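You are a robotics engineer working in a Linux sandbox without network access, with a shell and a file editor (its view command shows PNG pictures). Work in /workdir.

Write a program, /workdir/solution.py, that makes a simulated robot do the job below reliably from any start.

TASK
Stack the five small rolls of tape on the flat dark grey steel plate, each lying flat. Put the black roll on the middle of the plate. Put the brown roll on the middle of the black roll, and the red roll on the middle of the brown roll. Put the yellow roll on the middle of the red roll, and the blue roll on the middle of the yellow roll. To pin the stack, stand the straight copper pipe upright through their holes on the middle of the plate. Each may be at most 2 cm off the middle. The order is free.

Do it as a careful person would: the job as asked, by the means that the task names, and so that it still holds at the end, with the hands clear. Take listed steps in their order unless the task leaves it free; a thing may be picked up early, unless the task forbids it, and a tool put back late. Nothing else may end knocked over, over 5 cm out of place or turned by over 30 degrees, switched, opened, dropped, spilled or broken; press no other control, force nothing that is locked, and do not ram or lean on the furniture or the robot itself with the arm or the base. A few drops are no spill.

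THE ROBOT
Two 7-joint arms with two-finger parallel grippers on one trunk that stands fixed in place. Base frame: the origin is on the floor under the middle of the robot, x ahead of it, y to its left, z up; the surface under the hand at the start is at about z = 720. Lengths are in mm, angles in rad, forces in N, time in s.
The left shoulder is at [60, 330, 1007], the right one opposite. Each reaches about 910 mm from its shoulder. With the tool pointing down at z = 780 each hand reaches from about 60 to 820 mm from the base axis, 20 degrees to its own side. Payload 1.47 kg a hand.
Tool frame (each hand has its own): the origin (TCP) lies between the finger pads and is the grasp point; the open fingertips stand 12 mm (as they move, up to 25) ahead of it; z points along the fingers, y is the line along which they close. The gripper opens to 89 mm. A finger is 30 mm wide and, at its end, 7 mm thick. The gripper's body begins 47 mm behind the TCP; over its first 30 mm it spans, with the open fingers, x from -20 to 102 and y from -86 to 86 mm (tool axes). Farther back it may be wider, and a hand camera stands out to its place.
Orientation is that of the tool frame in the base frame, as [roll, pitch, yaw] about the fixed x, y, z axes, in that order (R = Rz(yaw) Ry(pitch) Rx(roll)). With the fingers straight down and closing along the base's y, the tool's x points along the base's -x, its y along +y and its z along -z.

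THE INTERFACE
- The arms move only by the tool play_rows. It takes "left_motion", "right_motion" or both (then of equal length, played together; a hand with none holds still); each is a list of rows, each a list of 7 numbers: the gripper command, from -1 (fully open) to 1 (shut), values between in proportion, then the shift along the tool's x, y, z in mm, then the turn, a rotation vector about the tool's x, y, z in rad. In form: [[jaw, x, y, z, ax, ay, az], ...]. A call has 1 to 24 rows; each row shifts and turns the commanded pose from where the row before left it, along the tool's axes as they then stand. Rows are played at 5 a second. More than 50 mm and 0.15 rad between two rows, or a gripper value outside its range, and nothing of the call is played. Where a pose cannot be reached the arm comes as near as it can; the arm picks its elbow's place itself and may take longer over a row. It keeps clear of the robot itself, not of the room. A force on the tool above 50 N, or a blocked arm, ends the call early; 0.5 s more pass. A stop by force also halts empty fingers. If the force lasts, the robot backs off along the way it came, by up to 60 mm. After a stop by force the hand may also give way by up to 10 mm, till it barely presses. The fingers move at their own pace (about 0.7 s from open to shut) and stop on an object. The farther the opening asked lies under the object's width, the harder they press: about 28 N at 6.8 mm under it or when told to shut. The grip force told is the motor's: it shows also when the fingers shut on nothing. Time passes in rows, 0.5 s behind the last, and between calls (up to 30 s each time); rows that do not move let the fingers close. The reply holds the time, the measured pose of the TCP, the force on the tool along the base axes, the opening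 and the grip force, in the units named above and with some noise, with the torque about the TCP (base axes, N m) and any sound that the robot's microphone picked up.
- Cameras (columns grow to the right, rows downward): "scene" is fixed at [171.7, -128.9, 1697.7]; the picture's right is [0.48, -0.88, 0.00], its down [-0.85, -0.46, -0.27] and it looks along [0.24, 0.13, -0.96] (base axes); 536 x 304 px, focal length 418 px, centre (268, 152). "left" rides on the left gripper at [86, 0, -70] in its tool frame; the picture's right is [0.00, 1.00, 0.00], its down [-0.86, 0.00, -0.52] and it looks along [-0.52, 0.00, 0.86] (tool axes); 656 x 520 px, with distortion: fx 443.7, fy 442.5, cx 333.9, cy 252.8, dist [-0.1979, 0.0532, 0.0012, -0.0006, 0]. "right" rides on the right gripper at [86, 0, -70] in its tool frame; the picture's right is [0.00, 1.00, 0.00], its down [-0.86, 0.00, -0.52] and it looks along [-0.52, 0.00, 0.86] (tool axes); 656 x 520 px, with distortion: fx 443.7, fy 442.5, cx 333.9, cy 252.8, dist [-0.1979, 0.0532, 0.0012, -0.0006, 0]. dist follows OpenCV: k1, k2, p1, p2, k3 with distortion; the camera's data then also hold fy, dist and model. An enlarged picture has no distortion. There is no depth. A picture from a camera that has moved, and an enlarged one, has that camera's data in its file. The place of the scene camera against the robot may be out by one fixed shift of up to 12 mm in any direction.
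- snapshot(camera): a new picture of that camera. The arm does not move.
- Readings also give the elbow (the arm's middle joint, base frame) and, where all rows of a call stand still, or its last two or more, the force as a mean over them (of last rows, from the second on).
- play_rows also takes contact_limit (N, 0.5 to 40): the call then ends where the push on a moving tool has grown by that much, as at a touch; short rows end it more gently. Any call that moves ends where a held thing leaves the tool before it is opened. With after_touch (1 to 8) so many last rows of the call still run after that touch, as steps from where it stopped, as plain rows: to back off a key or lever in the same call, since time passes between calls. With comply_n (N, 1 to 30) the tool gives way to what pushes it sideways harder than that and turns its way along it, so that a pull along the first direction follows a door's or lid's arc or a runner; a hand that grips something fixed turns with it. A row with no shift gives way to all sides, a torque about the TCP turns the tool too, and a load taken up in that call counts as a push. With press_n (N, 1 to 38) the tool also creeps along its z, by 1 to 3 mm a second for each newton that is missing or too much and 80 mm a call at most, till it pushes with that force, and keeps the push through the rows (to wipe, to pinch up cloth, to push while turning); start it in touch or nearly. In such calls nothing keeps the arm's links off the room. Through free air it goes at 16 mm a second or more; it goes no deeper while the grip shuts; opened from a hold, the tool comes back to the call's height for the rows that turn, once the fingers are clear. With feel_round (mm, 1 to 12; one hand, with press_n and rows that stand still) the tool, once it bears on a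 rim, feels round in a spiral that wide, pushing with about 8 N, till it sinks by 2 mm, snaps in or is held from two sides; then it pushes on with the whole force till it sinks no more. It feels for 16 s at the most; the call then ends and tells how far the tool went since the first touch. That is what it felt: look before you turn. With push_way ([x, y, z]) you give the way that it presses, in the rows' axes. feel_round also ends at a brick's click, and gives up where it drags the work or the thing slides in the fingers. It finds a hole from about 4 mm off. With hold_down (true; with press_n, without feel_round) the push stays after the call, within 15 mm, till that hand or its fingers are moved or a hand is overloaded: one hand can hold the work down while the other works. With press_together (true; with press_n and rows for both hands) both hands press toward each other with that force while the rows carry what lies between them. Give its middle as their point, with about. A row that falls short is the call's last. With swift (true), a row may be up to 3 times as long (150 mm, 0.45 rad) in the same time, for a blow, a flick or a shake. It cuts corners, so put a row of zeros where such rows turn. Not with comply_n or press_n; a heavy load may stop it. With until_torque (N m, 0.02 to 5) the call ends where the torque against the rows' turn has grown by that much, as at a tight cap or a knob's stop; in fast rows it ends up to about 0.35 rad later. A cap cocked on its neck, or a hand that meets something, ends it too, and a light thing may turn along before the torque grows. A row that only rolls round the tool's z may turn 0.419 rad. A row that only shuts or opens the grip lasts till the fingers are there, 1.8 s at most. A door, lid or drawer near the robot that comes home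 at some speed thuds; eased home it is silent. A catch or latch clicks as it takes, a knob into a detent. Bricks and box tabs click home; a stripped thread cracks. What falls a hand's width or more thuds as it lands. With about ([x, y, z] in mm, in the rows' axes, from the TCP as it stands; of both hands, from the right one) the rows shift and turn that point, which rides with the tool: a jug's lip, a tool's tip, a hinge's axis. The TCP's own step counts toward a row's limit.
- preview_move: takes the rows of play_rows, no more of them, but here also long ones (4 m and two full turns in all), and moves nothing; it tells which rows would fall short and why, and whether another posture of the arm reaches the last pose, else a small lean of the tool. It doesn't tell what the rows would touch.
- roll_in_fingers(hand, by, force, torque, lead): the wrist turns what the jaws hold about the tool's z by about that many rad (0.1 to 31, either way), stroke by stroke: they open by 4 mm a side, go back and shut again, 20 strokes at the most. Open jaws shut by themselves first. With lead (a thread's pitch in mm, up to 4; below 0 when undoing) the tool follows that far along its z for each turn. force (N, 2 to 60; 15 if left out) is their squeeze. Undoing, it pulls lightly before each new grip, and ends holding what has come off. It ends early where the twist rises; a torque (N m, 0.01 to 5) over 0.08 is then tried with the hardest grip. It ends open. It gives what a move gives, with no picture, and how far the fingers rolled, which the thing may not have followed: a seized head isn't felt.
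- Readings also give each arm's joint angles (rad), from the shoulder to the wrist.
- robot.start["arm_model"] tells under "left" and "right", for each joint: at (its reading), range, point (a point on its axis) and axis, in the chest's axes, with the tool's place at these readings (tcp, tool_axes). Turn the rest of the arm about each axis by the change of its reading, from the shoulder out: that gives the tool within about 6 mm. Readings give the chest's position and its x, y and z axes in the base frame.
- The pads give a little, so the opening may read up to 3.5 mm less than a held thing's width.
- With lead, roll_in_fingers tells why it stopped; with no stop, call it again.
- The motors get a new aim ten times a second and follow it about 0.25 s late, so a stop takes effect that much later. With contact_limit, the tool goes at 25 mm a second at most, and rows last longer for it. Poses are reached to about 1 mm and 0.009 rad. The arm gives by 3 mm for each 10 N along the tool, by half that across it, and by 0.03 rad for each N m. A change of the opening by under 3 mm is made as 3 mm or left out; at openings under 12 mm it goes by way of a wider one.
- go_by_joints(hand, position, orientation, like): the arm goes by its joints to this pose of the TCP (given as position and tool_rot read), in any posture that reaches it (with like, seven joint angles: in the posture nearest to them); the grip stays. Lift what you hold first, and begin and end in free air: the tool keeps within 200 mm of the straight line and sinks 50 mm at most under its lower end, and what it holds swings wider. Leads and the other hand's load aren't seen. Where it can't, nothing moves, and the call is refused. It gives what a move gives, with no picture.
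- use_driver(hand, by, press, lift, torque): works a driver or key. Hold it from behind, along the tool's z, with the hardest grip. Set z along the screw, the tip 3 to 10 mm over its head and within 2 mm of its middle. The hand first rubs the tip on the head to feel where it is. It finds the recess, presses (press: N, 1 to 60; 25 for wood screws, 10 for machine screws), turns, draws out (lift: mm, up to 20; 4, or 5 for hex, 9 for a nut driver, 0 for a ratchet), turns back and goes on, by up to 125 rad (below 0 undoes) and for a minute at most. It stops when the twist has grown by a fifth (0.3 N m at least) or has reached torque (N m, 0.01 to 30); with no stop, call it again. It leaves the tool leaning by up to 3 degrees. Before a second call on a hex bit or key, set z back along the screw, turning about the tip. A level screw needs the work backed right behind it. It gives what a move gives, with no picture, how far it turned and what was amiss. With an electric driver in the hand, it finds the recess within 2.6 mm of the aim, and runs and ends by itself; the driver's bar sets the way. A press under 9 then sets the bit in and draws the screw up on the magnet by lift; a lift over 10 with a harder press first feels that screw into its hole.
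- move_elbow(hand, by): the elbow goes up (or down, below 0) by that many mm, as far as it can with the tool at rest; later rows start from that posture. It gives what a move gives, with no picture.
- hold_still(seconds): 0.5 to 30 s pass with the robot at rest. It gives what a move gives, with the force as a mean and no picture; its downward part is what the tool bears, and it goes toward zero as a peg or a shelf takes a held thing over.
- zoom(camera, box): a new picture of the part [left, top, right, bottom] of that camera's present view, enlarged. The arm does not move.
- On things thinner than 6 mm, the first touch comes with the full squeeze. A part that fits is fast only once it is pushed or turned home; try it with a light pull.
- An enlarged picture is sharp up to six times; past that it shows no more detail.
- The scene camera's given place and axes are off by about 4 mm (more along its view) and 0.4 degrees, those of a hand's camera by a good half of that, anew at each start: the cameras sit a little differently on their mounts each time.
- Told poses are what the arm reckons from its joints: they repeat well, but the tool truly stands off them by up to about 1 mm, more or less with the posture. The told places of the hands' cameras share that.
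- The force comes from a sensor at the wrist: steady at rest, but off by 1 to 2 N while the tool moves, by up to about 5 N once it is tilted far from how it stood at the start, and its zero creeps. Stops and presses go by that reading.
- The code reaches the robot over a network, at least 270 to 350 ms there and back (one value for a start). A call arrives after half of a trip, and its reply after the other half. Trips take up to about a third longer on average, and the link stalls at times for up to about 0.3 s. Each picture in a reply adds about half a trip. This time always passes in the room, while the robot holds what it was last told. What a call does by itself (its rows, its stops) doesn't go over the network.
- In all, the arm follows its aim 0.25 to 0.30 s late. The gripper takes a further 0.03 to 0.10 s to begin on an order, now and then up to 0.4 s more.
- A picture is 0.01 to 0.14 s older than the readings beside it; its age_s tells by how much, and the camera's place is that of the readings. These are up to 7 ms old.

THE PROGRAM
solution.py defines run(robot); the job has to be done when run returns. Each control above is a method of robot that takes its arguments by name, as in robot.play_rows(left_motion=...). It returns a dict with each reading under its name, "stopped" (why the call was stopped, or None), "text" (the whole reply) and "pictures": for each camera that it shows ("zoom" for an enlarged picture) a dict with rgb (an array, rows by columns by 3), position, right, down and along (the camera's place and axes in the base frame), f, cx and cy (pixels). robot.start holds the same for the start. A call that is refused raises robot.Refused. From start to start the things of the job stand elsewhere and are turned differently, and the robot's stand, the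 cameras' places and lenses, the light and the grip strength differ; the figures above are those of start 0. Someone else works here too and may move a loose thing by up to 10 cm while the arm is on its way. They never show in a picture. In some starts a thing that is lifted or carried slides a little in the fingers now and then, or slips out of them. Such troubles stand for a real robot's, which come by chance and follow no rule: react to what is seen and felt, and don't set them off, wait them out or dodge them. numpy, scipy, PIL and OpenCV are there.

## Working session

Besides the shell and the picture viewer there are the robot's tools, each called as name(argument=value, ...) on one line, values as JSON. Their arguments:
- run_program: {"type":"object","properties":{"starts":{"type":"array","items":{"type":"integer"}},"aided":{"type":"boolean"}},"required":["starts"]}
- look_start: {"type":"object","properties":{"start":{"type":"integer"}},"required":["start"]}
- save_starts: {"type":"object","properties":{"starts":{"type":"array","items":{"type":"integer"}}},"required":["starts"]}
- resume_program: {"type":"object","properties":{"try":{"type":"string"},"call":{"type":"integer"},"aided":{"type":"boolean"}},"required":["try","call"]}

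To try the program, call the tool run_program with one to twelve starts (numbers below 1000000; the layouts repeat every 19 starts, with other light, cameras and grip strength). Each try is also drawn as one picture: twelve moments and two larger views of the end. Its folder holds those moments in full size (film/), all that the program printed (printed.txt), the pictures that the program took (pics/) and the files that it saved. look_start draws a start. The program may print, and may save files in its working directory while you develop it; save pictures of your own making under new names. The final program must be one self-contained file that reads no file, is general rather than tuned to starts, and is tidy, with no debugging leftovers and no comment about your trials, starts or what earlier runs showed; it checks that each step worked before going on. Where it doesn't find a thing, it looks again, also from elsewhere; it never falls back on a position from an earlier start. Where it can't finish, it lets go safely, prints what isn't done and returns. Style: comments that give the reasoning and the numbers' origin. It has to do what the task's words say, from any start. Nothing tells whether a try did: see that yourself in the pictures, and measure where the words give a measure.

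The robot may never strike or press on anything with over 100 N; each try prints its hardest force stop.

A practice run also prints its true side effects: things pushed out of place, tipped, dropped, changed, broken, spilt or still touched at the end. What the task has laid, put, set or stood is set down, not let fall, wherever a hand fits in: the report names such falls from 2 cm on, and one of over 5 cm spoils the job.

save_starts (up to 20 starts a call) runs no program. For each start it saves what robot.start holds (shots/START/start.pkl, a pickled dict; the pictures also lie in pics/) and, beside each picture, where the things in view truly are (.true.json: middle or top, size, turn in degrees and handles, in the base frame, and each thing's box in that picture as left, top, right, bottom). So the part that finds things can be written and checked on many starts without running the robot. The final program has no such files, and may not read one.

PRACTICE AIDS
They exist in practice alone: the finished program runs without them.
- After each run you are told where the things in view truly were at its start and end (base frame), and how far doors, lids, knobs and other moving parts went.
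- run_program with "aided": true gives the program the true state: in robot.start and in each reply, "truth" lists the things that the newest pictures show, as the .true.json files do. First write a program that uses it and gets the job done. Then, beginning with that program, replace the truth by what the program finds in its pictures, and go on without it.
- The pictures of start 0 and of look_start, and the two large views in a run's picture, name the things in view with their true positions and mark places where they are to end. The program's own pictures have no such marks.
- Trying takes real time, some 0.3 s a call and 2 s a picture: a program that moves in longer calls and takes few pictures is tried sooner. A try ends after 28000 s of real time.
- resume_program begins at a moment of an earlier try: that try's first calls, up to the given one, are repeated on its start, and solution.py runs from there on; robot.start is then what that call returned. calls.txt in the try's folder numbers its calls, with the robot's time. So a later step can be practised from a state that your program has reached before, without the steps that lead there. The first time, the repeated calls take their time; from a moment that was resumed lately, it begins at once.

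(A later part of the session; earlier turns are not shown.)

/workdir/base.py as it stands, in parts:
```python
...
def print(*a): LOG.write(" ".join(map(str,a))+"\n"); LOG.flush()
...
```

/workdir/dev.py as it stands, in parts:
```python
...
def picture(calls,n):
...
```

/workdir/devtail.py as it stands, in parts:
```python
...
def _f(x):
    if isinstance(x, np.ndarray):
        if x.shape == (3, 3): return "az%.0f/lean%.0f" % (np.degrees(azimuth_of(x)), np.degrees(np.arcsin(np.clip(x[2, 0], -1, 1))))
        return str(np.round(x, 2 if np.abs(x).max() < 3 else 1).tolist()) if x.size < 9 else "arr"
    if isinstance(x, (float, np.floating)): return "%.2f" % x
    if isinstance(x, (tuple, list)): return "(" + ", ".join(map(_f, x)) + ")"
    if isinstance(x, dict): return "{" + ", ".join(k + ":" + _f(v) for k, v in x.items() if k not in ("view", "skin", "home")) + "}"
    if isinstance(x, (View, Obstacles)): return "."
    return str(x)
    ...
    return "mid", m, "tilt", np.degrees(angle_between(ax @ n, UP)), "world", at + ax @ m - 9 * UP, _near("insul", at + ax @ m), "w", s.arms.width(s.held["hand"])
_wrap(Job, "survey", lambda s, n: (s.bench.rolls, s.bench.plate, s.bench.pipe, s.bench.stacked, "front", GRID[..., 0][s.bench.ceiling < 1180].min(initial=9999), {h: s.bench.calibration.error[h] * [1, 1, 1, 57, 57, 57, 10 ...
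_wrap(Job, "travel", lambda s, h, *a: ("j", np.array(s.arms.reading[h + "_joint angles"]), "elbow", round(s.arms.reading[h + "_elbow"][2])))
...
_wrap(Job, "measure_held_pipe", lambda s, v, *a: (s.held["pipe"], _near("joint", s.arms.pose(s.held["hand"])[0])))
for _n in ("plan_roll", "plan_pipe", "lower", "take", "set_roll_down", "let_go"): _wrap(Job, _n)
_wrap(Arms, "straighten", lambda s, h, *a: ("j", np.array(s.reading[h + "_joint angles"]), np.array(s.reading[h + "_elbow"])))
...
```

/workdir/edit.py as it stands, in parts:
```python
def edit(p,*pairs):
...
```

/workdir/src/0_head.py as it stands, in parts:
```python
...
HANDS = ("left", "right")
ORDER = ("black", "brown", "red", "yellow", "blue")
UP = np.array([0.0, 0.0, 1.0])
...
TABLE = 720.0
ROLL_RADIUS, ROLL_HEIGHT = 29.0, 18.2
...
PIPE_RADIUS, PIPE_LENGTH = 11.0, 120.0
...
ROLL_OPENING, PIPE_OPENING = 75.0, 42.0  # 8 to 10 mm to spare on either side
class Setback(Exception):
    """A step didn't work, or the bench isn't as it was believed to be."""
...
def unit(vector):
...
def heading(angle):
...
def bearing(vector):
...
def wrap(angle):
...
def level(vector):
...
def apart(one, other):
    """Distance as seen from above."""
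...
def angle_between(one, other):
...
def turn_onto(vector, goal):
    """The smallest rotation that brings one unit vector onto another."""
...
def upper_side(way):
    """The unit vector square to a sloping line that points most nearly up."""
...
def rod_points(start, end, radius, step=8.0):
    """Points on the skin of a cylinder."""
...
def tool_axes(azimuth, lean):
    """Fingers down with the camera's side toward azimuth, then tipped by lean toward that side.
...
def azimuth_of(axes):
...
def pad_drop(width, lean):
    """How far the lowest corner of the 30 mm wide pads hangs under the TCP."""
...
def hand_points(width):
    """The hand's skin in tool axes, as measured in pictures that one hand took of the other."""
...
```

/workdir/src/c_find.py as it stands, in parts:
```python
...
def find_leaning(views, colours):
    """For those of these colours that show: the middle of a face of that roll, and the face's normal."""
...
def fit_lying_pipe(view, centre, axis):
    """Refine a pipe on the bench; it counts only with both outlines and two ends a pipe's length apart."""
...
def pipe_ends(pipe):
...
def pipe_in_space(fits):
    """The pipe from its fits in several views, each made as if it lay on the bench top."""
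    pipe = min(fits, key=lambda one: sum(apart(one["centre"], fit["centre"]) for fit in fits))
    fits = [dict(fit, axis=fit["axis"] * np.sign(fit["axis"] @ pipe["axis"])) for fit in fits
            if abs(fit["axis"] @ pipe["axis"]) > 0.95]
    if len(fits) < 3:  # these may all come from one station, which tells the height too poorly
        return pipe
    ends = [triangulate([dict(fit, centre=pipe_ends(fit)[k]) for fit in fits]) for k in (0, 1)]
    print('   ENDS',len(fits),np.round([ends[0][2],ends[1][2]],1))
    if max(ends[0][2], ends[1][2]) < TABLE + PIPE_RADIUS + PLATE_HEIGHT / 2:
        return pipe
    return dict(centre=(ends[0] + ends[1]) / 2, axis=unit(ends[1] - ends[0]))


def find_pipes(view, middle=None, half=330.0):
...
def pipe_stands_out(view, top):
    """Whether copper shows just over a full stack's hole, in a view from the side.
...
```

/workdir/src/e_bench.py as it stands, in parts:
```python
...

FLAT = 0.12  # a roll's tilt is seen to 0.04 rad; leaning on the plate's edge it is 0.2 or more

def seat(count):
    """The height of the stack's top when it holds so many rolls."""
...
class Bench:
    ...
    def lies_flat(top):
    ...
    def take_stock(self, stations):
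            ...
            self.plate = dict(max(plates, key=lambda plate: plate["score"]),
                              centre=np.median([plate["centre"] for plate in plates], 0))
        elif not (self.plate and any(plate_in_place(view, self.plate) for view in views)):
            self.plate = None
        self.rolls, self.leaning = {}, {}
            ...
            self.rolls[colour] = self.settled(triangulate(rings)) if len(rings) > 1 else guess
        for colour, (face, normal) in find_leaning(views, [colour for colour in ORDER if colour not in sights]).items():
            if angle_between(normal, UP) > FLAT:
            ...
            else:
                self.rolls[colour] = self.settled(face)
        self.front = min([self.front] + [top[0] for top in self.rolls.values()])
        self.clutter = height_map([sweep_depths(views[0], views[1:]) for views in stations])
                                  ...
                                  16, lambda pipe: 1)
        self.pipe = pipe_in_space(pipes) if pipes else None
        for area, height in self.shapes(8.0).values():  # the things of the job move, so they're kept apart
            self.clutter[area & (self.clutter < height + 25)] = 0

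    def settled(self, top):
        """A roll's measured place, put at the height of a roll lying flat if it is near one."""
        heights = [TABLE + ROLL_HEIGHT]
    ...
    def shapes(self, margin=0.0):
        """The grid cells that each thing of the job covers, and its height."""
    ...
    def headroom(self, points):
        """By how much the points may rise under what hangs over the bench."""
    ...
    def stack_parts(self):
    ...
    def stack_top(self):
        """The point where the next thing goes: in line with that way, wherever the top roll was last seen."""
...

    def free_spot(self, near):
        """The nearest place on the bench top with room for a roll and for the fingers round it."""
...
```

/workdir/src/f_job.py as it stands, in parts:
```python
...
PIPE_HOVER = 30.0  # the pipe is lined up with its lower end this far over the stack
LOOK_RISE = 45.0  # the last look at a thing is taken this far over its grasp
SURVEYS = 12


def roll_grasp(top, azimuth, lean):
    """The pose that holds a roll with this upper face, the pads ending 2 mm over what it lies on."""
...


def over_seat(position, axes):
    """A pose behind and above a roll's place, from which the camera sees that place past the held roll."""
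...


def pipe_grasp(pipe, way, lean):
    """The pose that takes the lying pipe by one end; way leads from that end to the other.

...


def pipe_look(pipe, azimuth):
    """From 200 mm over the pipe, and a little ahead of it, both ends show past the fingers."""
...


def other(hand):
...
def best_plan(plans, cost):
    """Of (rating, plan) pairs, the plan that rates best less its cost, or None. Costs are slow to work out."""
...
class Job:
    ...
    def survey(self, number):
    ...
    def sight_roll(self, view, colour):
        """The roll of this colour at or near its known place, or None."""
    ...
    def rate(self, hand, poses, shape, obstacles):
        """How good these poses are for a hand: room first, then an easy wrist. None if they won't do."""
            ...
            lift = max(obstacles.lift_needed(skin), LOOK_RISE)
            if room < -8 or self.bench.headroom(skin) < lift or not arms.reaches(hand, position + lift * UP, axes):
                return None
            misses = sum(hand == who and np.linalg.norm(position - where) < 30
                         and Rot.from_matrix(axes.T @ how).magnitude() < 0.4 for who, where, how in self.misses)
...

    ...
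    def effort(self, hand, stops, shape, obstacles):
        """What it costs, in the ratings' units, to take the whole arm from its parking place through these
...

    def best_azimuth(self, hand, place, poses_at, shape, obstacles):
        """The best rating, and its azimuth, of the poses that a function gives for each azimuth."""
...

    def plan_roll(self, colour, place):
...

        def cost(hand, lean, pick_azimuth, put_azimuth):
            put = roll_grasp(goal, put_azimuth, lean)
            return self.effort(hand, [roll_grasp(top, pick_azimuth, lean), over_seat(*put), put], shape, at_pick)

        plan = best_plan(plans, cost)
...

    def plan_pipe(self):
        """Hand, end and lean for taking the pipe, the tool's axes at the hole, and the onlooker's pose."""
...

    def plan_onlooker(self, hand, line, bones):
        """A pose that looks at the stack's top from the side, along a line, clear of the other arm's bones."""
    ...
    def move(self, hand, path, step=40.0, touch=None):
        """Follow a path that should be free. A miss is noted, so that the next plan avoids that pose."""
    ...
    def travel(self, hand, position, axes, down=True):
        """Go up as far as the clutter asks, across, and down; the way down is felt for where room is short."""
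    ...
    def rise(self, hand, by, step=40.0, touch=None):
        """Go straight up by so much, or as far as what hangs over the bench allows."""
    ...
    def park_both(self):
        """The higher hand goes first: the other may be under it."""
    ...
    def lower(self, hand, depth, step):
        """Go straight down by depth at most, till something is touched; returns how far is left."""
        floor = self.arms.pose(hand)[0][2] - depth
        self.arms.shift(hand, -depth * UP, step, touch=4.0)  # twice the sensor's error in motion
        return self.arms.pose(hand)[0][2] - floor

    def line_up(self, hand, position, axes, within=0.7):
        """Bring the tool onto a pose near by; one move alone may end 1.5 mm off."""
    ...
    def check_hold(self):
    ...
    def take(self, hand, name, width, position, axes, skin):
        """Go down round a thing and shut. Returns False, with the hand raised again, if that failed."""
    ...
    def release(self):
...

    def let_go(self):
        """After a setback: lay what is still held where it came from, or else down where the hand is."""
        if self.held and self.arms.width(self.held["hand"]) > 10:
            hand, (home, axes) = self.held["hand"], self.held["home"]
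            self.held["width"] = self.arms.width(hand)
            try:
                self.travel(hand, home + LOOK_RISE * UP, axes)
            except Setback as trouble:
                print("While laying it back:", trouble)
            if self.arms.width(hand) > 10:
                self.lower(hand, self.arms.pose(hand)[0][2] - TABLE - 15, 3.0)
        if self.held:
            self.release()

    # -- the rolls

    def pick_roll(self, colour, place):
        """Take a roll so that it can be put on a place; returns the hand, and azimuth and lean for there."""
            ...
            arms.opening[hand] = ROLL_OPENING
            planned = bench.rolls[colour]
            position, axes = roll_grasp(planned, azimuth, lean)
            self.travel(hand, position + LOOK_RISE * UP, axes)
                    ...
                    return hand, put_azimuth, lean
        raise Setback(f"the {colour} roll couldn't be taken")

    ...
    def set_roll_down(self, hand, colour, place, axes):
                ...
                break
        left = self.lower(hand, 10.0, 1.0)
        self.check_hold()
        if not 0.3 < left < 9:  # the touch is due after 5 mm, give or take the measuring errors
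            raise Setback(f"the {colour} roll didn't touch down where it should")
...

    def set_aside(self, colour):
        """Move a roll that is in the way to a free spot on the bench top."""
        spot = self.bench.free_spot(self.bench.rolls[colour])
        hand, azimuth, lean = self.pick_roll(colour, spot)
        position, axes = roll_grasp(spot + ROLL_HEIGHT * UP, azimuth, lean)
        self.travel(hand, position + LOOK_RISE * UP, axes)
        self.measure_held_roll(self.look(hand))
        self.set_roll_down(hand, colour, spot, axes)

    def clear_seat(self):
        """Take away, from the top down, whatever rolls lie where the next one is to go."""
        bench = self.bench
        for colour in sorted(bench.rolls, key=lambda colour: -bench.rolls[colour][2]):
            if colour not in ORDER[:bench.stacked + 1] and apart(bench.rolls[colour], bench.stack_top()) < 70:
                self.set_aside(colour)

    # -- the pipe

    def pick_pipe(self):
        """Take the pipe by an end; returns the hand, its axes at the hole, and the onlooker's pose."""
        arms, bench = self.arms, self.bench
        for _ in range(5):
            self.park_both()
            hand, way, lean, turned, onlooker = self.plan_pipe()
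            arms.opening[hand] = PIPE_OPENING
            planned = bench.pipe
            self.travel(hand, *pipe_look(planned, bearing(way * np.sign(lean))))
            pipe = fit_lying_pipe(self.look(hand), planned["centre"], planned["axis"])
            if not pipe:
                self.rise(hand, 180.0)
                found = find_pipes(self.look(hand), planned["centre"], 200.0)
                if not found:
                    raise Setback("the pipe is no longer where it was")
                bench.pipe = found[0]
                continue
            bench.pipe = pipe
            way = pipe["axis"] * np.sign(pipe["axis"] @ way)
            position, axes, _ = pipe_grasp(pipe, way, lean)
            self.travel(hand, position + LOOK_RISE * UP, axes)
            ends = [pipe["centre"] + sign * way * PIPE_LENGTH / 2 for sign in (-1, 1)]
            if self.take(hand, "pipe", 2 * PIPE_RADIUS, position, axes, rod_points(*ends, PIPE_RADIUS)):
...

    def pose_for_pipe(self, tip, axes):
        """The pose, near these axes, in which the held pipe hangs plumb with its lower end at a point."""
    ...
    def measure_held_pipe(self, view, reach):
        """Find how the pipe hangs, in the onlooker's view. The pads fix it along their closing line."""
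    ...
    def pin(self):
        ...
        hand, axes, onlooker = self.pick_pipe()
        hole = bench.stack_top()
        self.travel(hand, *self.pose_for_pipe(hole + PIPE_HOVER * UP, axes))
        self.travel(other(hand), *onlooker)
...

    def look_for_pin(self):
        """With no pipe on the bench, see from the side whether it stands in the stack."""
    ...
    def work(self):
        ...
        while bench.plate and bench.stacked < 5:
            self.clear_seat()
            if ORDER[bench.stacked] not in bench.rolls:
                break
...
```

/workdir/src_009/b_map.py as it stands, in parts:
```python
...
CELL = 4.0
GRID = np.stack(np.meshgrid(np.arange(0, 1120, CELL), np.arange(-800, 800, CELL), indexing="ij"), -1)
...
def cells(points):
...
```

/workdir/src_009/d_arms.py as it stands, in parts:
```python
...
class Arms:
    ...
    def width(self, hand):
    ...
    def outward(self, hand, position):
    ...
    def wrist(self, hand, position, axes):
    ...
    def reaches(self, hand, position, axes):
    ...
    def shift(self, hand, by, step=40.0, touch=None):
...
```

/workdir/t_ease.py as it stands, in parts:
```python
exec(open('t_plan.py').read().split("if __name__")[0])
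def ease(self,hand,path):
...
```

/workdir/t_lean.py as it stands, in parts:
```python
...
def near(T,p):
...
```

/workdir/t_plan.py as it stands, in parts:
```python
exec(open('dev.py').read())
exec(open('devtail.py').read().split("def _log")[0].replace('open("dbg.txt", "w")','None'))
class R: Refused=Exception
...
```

```bash
cd /workdir && python3 - <<'EOF'
from edit import edit
edit('src/c_find.py',("    print('   ENDS',len(fits),np.round([ends[0][2],ends[1][2]],1))\n",""))
edit('src/e_bench.py',
('FLAT = 0.12','FLAT = 0.15'),
(('''        for colour, (face, normal) in find_leaning''','''        self.front = min'''),'''        # From one side, a leaning roll can pass for a flat one that lies higher than the bench top.
        sure = [colour for colour, top in self.rolls.items() if np.isclose(top[2], TABLE + ROLL_HEIGHT)]
        for colour, (face, normal) in find_leaning(views, [colour for colour in ORDER if colour not in sure]).items():
            if angle_between(normal, UP) > FLAT:
                self.rolls[colour], self.leaning[colour] = face, normal
            else:
                self.rolls.setdefault(colour, self.settled(face))
'''),
('''        self.pipe = pipe_in_space(pipes) if pipes else None
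''','''        self.pipe = pipe_in_space(pipes) if pipes else None
        if self.pipe and self.plate:  # its image in the steel misleads the fits, so its height is taken as known
            centre, lying = self.pipe["centre"], seat(0) + PIPE_RADIUS
            if self.shapes()["plate"][0][cells(centre)] and centre[2] < lying + 5:
                self.pipe = dict(centre=np.append(centre[:2], lying), axis=unit(level(self.pipe["axis"])))
'''),
(('''    def free_spot''',None),'''    def free_spot(self, near, radius):
        """The nearest place on the bench top with so much room round it; or else the roomiest."""
        room = ndimage.distance_transform_edt(self.obstacles().grown[0] == 0) * CELL
        room = np.minimum(room, GRID[..., 0] - self.front + 20)
        room[np.abs(GRID[..., 1]) > 350] = 0  # where both cameras have looked from close by
        if room.max() < 0.7 * radius:
            raise Setback("there is no free spot on the bench")
        places = GRID[room >= min(radius, room.max())]
        return np.append(places[np.linalg.norm(places - near[:2], axis=1).argmin()], TABLE)
'''))
edit('src/f_job.py',
(('def roll_grasp','def over_seat'),'''def roll_grasp(top, azimuth, lean, normal=UP):
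    """The pose that holds a roll with this upper face, the pads ending 2 mm short of its lower face.

    Azimuth and lean are those of the hand once the roll has been turned flat."""
    return (top + normal * (2 + pad_drop(2 * ROLL_RADIUS, lean) - ROLL_HEIGHT),
            turn_onto(UP, normal) @ tool_axes(azimuth, lean))


'''),
(('def pipe_grasp','def pipe_look'),'''def pipe_grasp(pipe, way, lean, along):
    """The pose that takes the lying pipe so far from its middle, with the camera's side toward way."""
    position = pipe["centre"] + along * way + upper_side(way) * (1.5 + pad_drop(2 * PIPE_RADIUS, lean) - PIPE_RADIUS)
    return position, turn_onto(unit(level(way)), way) @ tool_axes(bearing(way), lean)


def quarter_turn(lean):
    """For a pipe that is taken by an end at this lean: where to take it, and the lean that stands it up.

    Only its last 30 mm stay over the stack, so the pads may cover 27.5 of them."""
    upright = lean - np.copysign(np.pi / 2, lean)
    return -np.sign(lean) * (PIPE_LENGTH / 2 + pad_drop(2 * PIPE_RADIUS, upright) - 27.5), upright


'''),
('''            if room < -8 or self.bench.headroom(skin) < lift or not arms.reaches(hand, position + lift * UP, axes):
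                return None
''','''            if (room < -8 or skin[:, 2].min() < TABLE or self.bench.headroom(skin) < lift
                    or not arms.reaches(hand, position + lift * UP, axes)):
                return None
'''),
(('    def best_azimuth','''        def cost(hand, lean, pick_azimuth'''),'''    def best_azimuth(self, hand, azimuths, poses_at, shape, obstacles):
        """The best rating, and its azimuth, of the poses that a function gives for each azimuth."""
        rated = [(self.rate(hand, poses_at(azimuth), shape, obstacles), azimuth) for azimuth in azimuths]
        return max(((score, azimuth) for score, azimuth in rated if score is not None), default=(-np.inf, None))

    def plan_roll(self, colour, place):
        """Hand, lean and the two azimuths for carrying a roll to a place. One lean for both lays it level."""
        bench, shape = self.bench, hand_points(ROLL_OPENING)
        top, normal, goal = bench.rolls[colour], bench.leaning.get(colour, UP), place + ROLL_HEIGHT * UP
        on_stack = top[2] > seat(0) + 9 and apart(top, bench.plate["centre"]) < 20
        at_pick = bench.obstacles(colour, *bench.stack_parts() * int(on_stack))
        at_place = bench.obstacles(colour, *bench.stack_parts())
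        # Turning a roll flat from its edge takes the hand from one steep lean to the opposite one.
        leans = (20, 10, 30, 0, 38, -10) + (46, 54, -25, -36) * (colour in bench.leaning)
        plans = []
        for hand, degrees in itertools.product(HANDS, leans):
            lean = np.radians(degrees)
            # A leaning roll is taken across its level diameter.
            azimuths = bearing(normal) + np.array([0, np.pi]) if colour in bench.leaning else AZIMUTHS
            pick, pick_azimuth = self.best_azimuth(
                hand, azimuths, lambda a: [roll_grasp(top, a, lean, normal)], shape, at_pick)
            put, put_azimuth = self.best_azimuth(
                hand, AZIMUTHS, lambda a: [roll_grasp(goal, a, lean), over_seat(*roll_grasp(goal, a, lean))],
                shape, at_place)
            # At about 20 degrees the camera has the roll in the middle of its picture.
            score = pick + put - abs(degrees - 20) / 8 - apart(top, self.arms.shoulder[hand]) / 150
            plans.append((score, (hand, lean, pick_azimuth, put_azimuth)))

'''),
('''            put = roll_grasp(goal, put_azimuth, lean)
            return self.effort(hand, [roll_grasp(top, pick_azimuth, lean), over_seat(*put), put], shape, at_pick)
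''','''            pick, put = roll_grasp(top, pick_azimuth, lean, normal), roll_grasp(goal, put_azimuth, lean)
            return self.effort(hand, [pick, over_seat(*put), put], shape, at_pick)
'''),
('''SURVEYS = 12
''','''AZIMUTHS = np.radians(np.arange(-180, 180, 10))
SURVEYS = 12  # so often the bench is looked over before the job is given up
'''),
(('    def plan_pipe(self):','    def plan_onlooker'),'''    def plan_pipe_look(self, hand, azimuth):
        """A pose for the last look at the pipe, turned as little from the grasp's azimuth as may be; or None."""
        shape, obstacles = hand_points(PIPE_OPENING), self.bench.obstacles()
        looks = (pipe_look(self.bench.pipe, azimuth + turn) for turn in sorted(AZIMUTHS[::3], key=abs))
        return next((pose for pose in looks if (self.rate(hand, [pose], shape, obstacles) or 0) > 0), None)

    def plan_pin(self):
        """How to take the pipe by an end and stand it in the stack, or None.

        Gives the grasp (hand, pose of the last look, way, lean, place along the pipe), the tool's axes
        at the hole, and the onlooker's pose."""
        bench, shape, pipe = self.bench, hand_points(PIPE_OPENING), self.bench.pipe
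        at_pick, at_hole = bench.obstacles("pipe"), bench.obstacles("pipe", *bench.stack_parts())
        hole, plans = bench.stack_top(), []
        # A small lean lays the longest stretch of the pipe between the pads. Below 0 it leaves the
        # fingers pointing outward after the quarter turn, with no twist of the wrist.
        for hand, sign, degrees in itertools.product(HANDS, (1, -1), (-22, -15, -30, 22, 35, 50)):
            way, lean = sign * pipe["axis"], np.radians(degrees)
            along, upright = quarter_turn(lean)
            position, axes = pipe_grasp(pipe, way, lean, along)
            pick, look = self.rate(hand, [(position, axes)], shape, at_pick), self.plan_pipe_look(hand, bearing(way))
            if pick is None or look is None:
                continue
            tip = axes.T @ (pipe["centre"] + np.sign(lean) * way * PIPE_LENGTH / 2 - position)
            # Fingers that point back toward the shoulder would bend the wrist to its limit.
            for skew in np.radians(np.arange(-75, 76, 15)):
                turned = tool_axes(self.arms.outward(hand, hole) + skew + np.pi * (upright < 0), upright)
                poses = [(np.append(hole[:2], z) - turned @ tip, turned) for z in (seat(5) + PIPE_HOVER, seat(0))]
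                put = self.rate(hand, poses, shape, at_hole)
                if put is not None:
                    stops = [look, (position, axes), (position + bench.inward(pipe["centre"]), axes), *poses]
                    # The quarter turn is easiest with little twist of the wrist on top of it.
                    twist = abs(wrap(azimuth_of(turned) - azimuth_of(axes)))
                    score = pick + put - abs(skew) - 4 * twist - abs(degrees + 22) / 12
                    plans.append((score, ((hand, look, way, lean, along), stops)))
        while plan := best_plan(plans, lambda grasp, stops: self.effort(grasp[0], stops, shape, at_hole)):
            grasp, stops = plan
            turned, bones = stops[-1][1], np.concatenate([self.arms.bones(grasp[0], *pose) for pose in stops[-2:]])
            onlooker = self.plan_onlooker(other(grasp[0]), turned[:, 1], bones)
            if onlooker:
                return grasp, turned, onlooker
            plans = [pair for pair in plans if pair[1] is not plan]
        return None

    def plan_pipe_aside(self):
        """How to take the pipe anywhere along its length and lay it in the open: the grasp, and the pose there."""
        bench, shape, plans = self.bench, hand_points(PIPE_OPENING), []
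        # The fingers need 25 mm more than half the pipe's length, at whichever end they take it next.
        spot = bench.free_spot(bench.pipe["centre"], PIPE_LENGTH / 2 + 25) + PIPE_RADIUS * UP
        obstacles = bench.obstacles("pipe")
        for hand, sign, degrees, along in itertools.product(HANDS, (1, -1), (0, 20, -20, 40), (0, 25, -25, 50, -50)):
            way, lean = sign * bench.pipe["axis"], np.radians(degrees)
            pose, look = pipe_grasp(bench.pipe, way, lean, along), self.plan_pipe_look(hand, bearing(way))
            pick = self.rate(hand, [pose], shape, obstacles)
            if pick is not None and look is not None:
                put, azimuth = self.best_azimuth(
                    hand, AZIMUTHS, lambda a: [pipe_grasp(dict(centre=spot), heading(a), lean, along)], shape, obstacles)
                if azimuth is not None:
                    stops = [look, pose, pipe_grasp(dict(centre=spot), heading(azimuth), lean, along)]
                    plans.append((pick + put - abs(along) / 25, ((hand, look, way, lean, along), stops)))
        plan = best_plan(plans, lambda grasp, stops: self.effort(grasp[0], stops, shape, obstacles))
        if not plan:
            raise Setback("no hand can get at the pipe")
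        return plan[0], plan[1][-1]

'''),
('''    def let_go(self):''','''    def lay_down(self, position, axes):
        """Carry what is held to about this pose, feel for the bench and let go."""
        hand = self.held["hand"]
        self.travel(hand, position + 25 * UP, axes)
        self.lower(hand, 35.0, 3.0)
        self.check_hold()
        self.release()

    def let_go(self):'''),
(('''            planned = bench.rolls[colour]
''','''        raise Setback(f"the {colour} roll couldn't be taken")'''),'''            planned, normal = bench.rolls[colour], bench.leaning.get(colour, UP)
            position, axes = roll_grasp(planned, azimuth, lean, normal)
            self.travel(hand, position + LOOK_RISE * UP, axes)
            # A leaning roll may show the camera only its edge; it has just been seen in a survey.
            if colour not in bench.leaning and not self.sight_roll(self.look(hand), colour):
                self.rise(hand, 150.0)  # from this much higher the picture reaches over 100 mm to all sides
                if not self.sight_roll(self.look(hand), colour):
                    raise Setback(f"the {colour} roll is no longer where it was")
            elif apart(bench.rolls[colour], planned) < 6:
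                top = bench.rolls[colour]
                skin = rod_points(top, top - ROLL_HEIGHT * normal, ROLL_RADIUS)
                if self.take(hand, colour + " roll", 2 * ROLL_RADIUS, *roll_grasp(top, azimuth, lean, normal), skin):
                    at, turn = arms.pose(hand)
                    self.held["ring"] = turn.T @ (top - at), turn.T @ normal
                    del bench.rolls[colour]
                    bench.leaning.pop(colour, None)
                    return hand, put_azimuth, lean
                if colour in bench.leaning:
                    break
'''),
(('    def set_aside(self, colour):','    def pose_for_pipe'),'''    def set_aside(self, colour):
        """Lay a roll flat on a free spot of the bench top, with room for the fingers round it."""
        bench = self.bench
        spot = bench.free_spot(bench.rolls[colour], ROLL_RADIUS + 35)
        _, azimuth, lean = self.pick_roll(colour, spot)
        self.lay_down(*roll_grasp(spot + ROLL_HEIGHT * UP, azimuth, lean))
        bench.rolls[colour] = spot + ROLL_HEIGHT * UP
        bench.moves[colour] += 1

    def clear_up(self):
        """Set aside, from the top down, what leans, lies on another roll, or lies where the next roll is to go."""
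        bench = self.bench
        if bench.pipe and bench.stacked < 5 and bench.shapes(ROLL_RADIUS + 25)["pipe"][0][cells(bench.stack_top())]:
            self.set_pipe_aside()
        for colour in sorted(set(bench.rolls) - set(ORDER[:bench.stacked]), key=lambda colour: -bench.rolls[colour][2]):
            top = bench.rolls[colour]
            in_the_way = colour != ORDER[bench.stacked] and apart(top, bench.stack_top()) < 70
            if in_the_way or colour in bench.leaning or not bench.lies_flat(top):
                self.set_aside(colour)

    # -- the pipe

    def take_pipe(self, hand, look, way, lean, along):
        """Look at the pipe once more and take it. Returns False if it had moved, or wasn't caught."""
        arms, bench, planned = self.arms, self.bench, self.bench.pipe
        arms.opening[hand] = PIPE_OPENING
        self.travel(hand, *look)
        pipe = fit_lying_pipe(self.look(hand), planned["centre"], planned["axis"])
        if not pipe:
            self.rise(hand, 180.0)
            found = find_pipes(self.look(hand), planned["centre"], 200.0)
            if not found:
                raise Setback("the pipe is no longer where it was")
            bench.pipe = found[0]
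            return False
        bench.pipe = pipe
        position, axes = pipe_grasp(pipe, pipe["axis"] * np.sign(pipe["axis"] @ way), lean, along)
        self.travel(hand, position + LOOK_RISE * UP, axes)
        if not self.take(hand, "pipe", 2 * PIPE_RADIUS, position, axes, rod_points(*pipe_ends(pipe), PIPE_RADIUS)):
            return False
        at, turn = arms.pose(hand)
        far_end = pipe["axis"] * np.sign(pipe["axis"] @ (pipe["centre"] - at))
        self.held["pipe"] = turn.T @ (pipe["centre"] - at), turn.T @ far_end
        bench.pipe = None
        return True

    def set_pipe_aside(self):
        for _ in range(3):
            self.park_both()
            grasp, (position, axes) = self.plan_pipe_aside()
            if self.take_pipe(*grasp):
                middle, way = self.held["pipe"]
                self.lay_down(position, axes)
                self.bench.pipe = dict(centre=np.append((position + axes @ middle)[:2], TABLE + PIPE_RADIUS),
                                       axis=unit(level(axes @ way)))
                return
        raise Setback("the pipe couldn't be taken")

    def pick_pipe(self):
        """Take the pipe by an end; returns the hand, its axes at the hole, and the onlooker's pose."""
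        for _ in range(5):
            self.park_both()
            plan = self.plan_pin()
            if not plan:  # neither end is free
                self.set_pipe_aside()
                continue
            (hand, *grasp), turned, onlooker = plan
            inward = self.bench.inward(self.bench.pipe["centre"])
            if self.take_pipe(hand, *grasp):
                # A pipe rolls, so it's brought well over the bench before it's lifted and turned.
                position, axes = self.arms.aim[hand]
                self.travel(hand, position + inward, axes, down=False)
                return hand, turned, onlooker
        raise Setback("the pipe couldn't be taken")

'''),
(('''        hole = bench.stack_top()
        self.travel(hand, *self.pose_for_pipe''','''    def look_for_pin'''),'''        self.travel(hand, *self.pose_for_pipe(bench.stack_top() + PIPE_HOVER * UP, axes))
        self.travel(other(hand), *onlooker)
        # If it catches on a rim twice, some measure is off: it's then tried 3 mm to each side.
        for aside in [np.zeros(3)] * 2 + [3 * heading(azimuth_of(axes) + k * np.pi / 2) for k in (1, 3, 0, 2)]:
            over = bench.stack_top() + aside + PIPE_HOVER * UP
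            for count in range(5):
                position, axes = self.pose_for_pipe(over, axes)
                self.move(hand, [(position, axes)], 20.0)
                self.line_up(hand, position, axes)
                tip, way = self.measure_held_pipe(self.look(other(hand)), 6.0 if count else 20.0)
                if apart(tip, over) < 1.2 and angle_between(way, -UP) < 0.015:
                    break
            hover = arms.aim[hand]
            # The lowest roll's rim lies 18 mm over the plate: a touch before the last 13 is a rim. From
            # there it goes slowly, and the touch may be early or late if the pipe has slid in the fingers.
            left = self.lower(hand, tip[2] - seat(0) - 12, 4.0)
            if left < 2 and self.lower(hand, 22.0, 1.2) > 0.5:
                break
            self.move(hand, [hover], 10.0)
        else:
            # The roll whose rim it last met is out of line, so the stack is built anew from there.
            bench.stacked = int(np.clip(round((left + 12) / ROLL_HEIGHT) - 1, 0, 4))
            raise Setback("the pipe won't go down through the holes")
        self.release()
        bench.pinned = pipe_stands_out(self.look(other(hand)), bench.stack_top())
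        if not bench.pinned:
            raise Setback("the pipe doesn't show over the stack")

'''),
('            self.clear_seat()\n','            self.clear_up()\n'),
('''        self.arms.shift(hand, -depth * UP, step, touch=4.0)  # twice the sensor's error in motion
''','''        self.arms.shift(hand, -depth * UP, step, touch=4.0)  # twice the sensor's error in motion
        self.check_hold()
'''),
('''        left = self.lower(hand, 10.0, 1.0)
        self.check_hold()
''','''        left = self.lower(hand, 10.0, 1.0)
'''),
('''        self.lower(hand, 35.0, 3.0)
        self.check_hold()
''','''        self.lower(hand, 35.0, 3.0)
'''),
(('    def let_go(self):','    # -- the rolls'),'''    def let_go(self):
        """After a setback: lay what is still held where it came from, or else down where the hand is."""
        if self.held and self.arms.width(self.held["hand"]) > 10:
            hand = self.held["hand"]
            self.held["width"] = self.arms.width(hand)
            try:
                self.lay_down(*self.held["home"])
            except (Setback, self.robot.Refused) as trouble:
                print("While laying it back:", trouble)
                if self.held and self.arms.width(hand) > 10:
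                    self.arms.shift(hand, (TABLE + 15 - self.arms.pose(hand)[0][2]) * UP, 3.0, touch=4.0)
        if self.held:
            self.release()

'''))
s=open('devtail.py').read().replace('"plan_pipe", "lower"','"plan_pin", "plan_pipe_aside", "set_aside", "lay_down", "take_pipe", "lower"').replace("s.bench.stacked, \"front\"","s.bench.stacked, s.bench.leaning, \"front\"").replace('("view", "skin", "home")','("view", "skin", "home", "rays")'); open('devtail.py','w').write(s)
for f in ('t_plan.py','t_ease.py'):
    s=open(f).read().replace('plan_pipe()','plan_pin()'); open(f,'w').write(s)
EOF
./build.sh dev; (python3 t_stock.py 1 2 5 > /tmp/e1.txt 2>&1 & python3 t_stock.py 6 7 11 > /tmp/e2.txt 2>&1; wait); cat /tmp/e1.txt /tmp/e2.txt | grep -v -E "(red|yellow) tilt 0"
```

```text
2002 lines
1 0 35 plate [656.9  -5.7 732. ] pipe ([1.0, 0.0, 0.0], ('err', [1.0, -0.4, 0.0], 'true tilt', 90))
1 1 62 plate [656.9  -5.7 732. ] pipe ([-0.82, 0.57, 0.0], ('err', [-0.0, 0.3, 0.0], 'true tilt', 90))
       black tilt 19 err [-1.0, 0.5, -0.6] true tilt 19
       brown tilt 27 err [-0.7, 0.9, -0.4] true tilt 27
1 2 58 plate [656.9  -5.7 732. ] pipe ([-0.82, 0.57, 0.0], ('err', [0.3, 0.2, 0.0], 'true tilt', 90))
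       black tilt 19 err [-1.1, 0.7, -0.2] true tilt 19
       brown tilt 26 err [-0.6, 1.3, -0.3] true tilt 27
       blue tilt 89 err [-1.1, 0.1, -1.1] true tilt 90
2 0 34 plate [664.3 -39.6 732. ] pipe ([1.0, -0.0, 0.0], ('err', [2.2, 0.2, 0.0], 'true tilt', 90))
2 1 60 plate [664.3 -39.6 732. ] pipe ([-0.35, 0.94, 0.0], ('err', [0.4, -0.4, 0.0], 'true tilt', 90))
       blue tilt 0 err [-0.1, 0.8, 0.1] true tilt 0
       black tilt 15 err [0.8, 0.1, -0.1] true tilt 15
       brown tilt 26 err [0.9, 1.1, 0.4] true tilt 27
2 2 57 plate [664.3 -39.6 732. ] pipe ([-0.35, 0.94, 0.0], ('err', [0.7, -0.1, 0.0], 'true tilt', 90))
       brown tilt 26 err [1.7, 0.9, 0.4] true tilt 27
       blue tilt 0 err [0.2, 0.9, 0.1] true tilt 0
       black tilt 15 err [1.1, 0.1, 0.1] true tilt 15
5 0 34 plate [644.6   5.2 732. ] pipe ([1.0, -0.0, 0.0], ('err', [1.3, 0.0, 0.0], 'true tilt', 90))
5 1 60 plate [644.2   5.3 732. ] pipe ([0.22, 0.98, 0.0], ('err', [2.9, -0.1, 0.0], 'true tilt', 90))
       black tilt 17 err [-0.0, 0.6, 0.1] true tilt 16
       brown tilt 28 err [-0.3, 0.6, -0.1] true tilt 28
       blue tilt 84 err [-0.5, 0.5, -0.4] true tilt 95
5 2 60 plate [644.6   5.3 732. ] pipe ([0.2, 0.98, 0.0], ('err', [1.3, -0.3, 0.0], 'true tilt', 90))
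       black tilt 16 err [-0.0, 0.5, 0.5] true tilt 16
       brown tilt 28 err [-0.2, 0.3, 0.4] true tilt 28
       blue tilt 84 err [-1.1, -0.0, -2.5] true tilt 95
6 0 35 plate [630.2 -44.9 732. ] pipe ([1.0, -0.0, 0.0], ('err', [2.1, -1.2, 0.0], 'true tilt', 90))
6 1 64 plate [630.  -45.6 732. ] pipe ([0.02, 1.0, 0.0], ('err', [0.3, -0.5, 0.0], 'true tilt', 90))
       black tilt 16 err [-0.1, 0.0, -1.0] true tilt 17
       brown tilt 27 err [-0.2, -0.3, 0.1] true tilt 28
       blue tilt 92 err [-0.3, -0.8, -0.4] true tilt 86
6 2 58 plate [629.7 -45.6 732. ] pipe ([-0.03, 1.0, 0.0], ('err', [3.4, 0.5, 0.0], 'true tilt', 90))
       black tilt 16 err [-0.0, -0.4, -0.4] true tilt 17
       brown tilt 27 err [-0.1, -0.4, -0.2] true tilt 28
       blue tilt 85 err [-0.2, -0.9, 0.3] true tilt 86
7 0 35 plate [610.5 -29.5 732. ] pipe ([1.0, -0.01, 0.0], ('err', [1.8, 0.2, 0.0], 'true tilt', 90))
7 1 62 plate [610.6 -29.8 732. ] pipe ([0.36, 0.93, 0.0], ('err', [-0.0, 0.3, 0.0], 'true tilt', 90))
       black tilt 19 err [0.6, 0.7, 0.7] true tilt 19
       brown tilt 21 err [1.0, 0.4, -0.0] true tilt 23
       blue tilt 89 err [-0.2, 0.9, -1.7] true tilt 90
7 2 63 plate [610.4 -29.7 732. ] pipe ([0.34, 0.94, 0.0], ('err', [0.9, -0.3, 0.0], 'true tilt', 90))
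       black tilt 18 err [0.6, 0.9, 0.4] true tilt 19
       brown tilt 22 err [1.0, 0.7, 0.0] true tilt 23
       blue tilt 89 err [-0.3, 0.8, 2.5] true tilt 90
11 0 35 plate [668.   -9.6 732. ] pipe ([1.0, 0.0, 0.0], ('err', [1.7, -0.3, 0.0], 'true tilt', 90))
11 1 59 plate [668.2 -10.2 732. ] pipe ([-0.55, 0.83, 0.0], ('err', [0.5, -0.9, 0.0], 'true tilt', 90))
       blue tilt 0 err [0.6, -1.4, 0.1] true tilt 0
       black tilt 17 err [0.4, -0.2, 0.2] true tilt 18
       brown tilt 23 err [-0.2, -0.1, -1.0] true tilt 24
11 2 59 plate [668.2 -10.2 732. ] pipe ([-0.56, 0.83, 0.0], ('err', [0.2, -0.7, 0.0], 'true tilt', 90))
       blue tilt 0 err [0.4, -1.1, 0.1] true tilt 0
       black tilt 17 err [0.6, 0.2, -0.4] true tilt 18
       brown tilt 24 err [-0.0, 0.2, -0.6] true tilt 24
```

```bash
cd /workdir; ls; wc -l src/*.py solution.py; cat build.sh
```

```text
base.py
bench_008_start10.pkl
bench_008_start14.pkl
bench_008_start16.pkl
bench_008_start3.pkl
build.sh
dev.py
devtail.py
edit.py
ik.py
mess1.py
paths.pkl
pics
replay.py
runs
segs.pkl
shots
solution.py
src
src_006
src_009
start0
t_col.py
t_ease.py
t_fp.py
t_home.py
t_lean.py
t_list.py
t_map.py
t_map2.py
t_out.py
t_plan.py
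t_pp.py
t_rect.py
t_ring.py
t_ring2.py
t_stock.py
t_survey.py
   167 src/0_head.py
   106 src/a_cam.py
   168 src/b_map.py
   423 src/c_find.py
   185 src/d_arms.py
   187 src/e_bench.py
   692 src/f_job.py
  2002 solution.py
  3930 total
#!/bin/bash
cd /workdir
python3 - "$1" <<'PY'
import glob,sys
s='\n\n'.join(open(f).read() for f in sorted(glob.glob('src/*.py')))
if sys.argv[1]=='dev': s+=open('devtail.py').read()
open('solution.py','w').write(s)
compile(s,'solution.py','exec'); print(len(s.splitlines()),'lines')
PY
```

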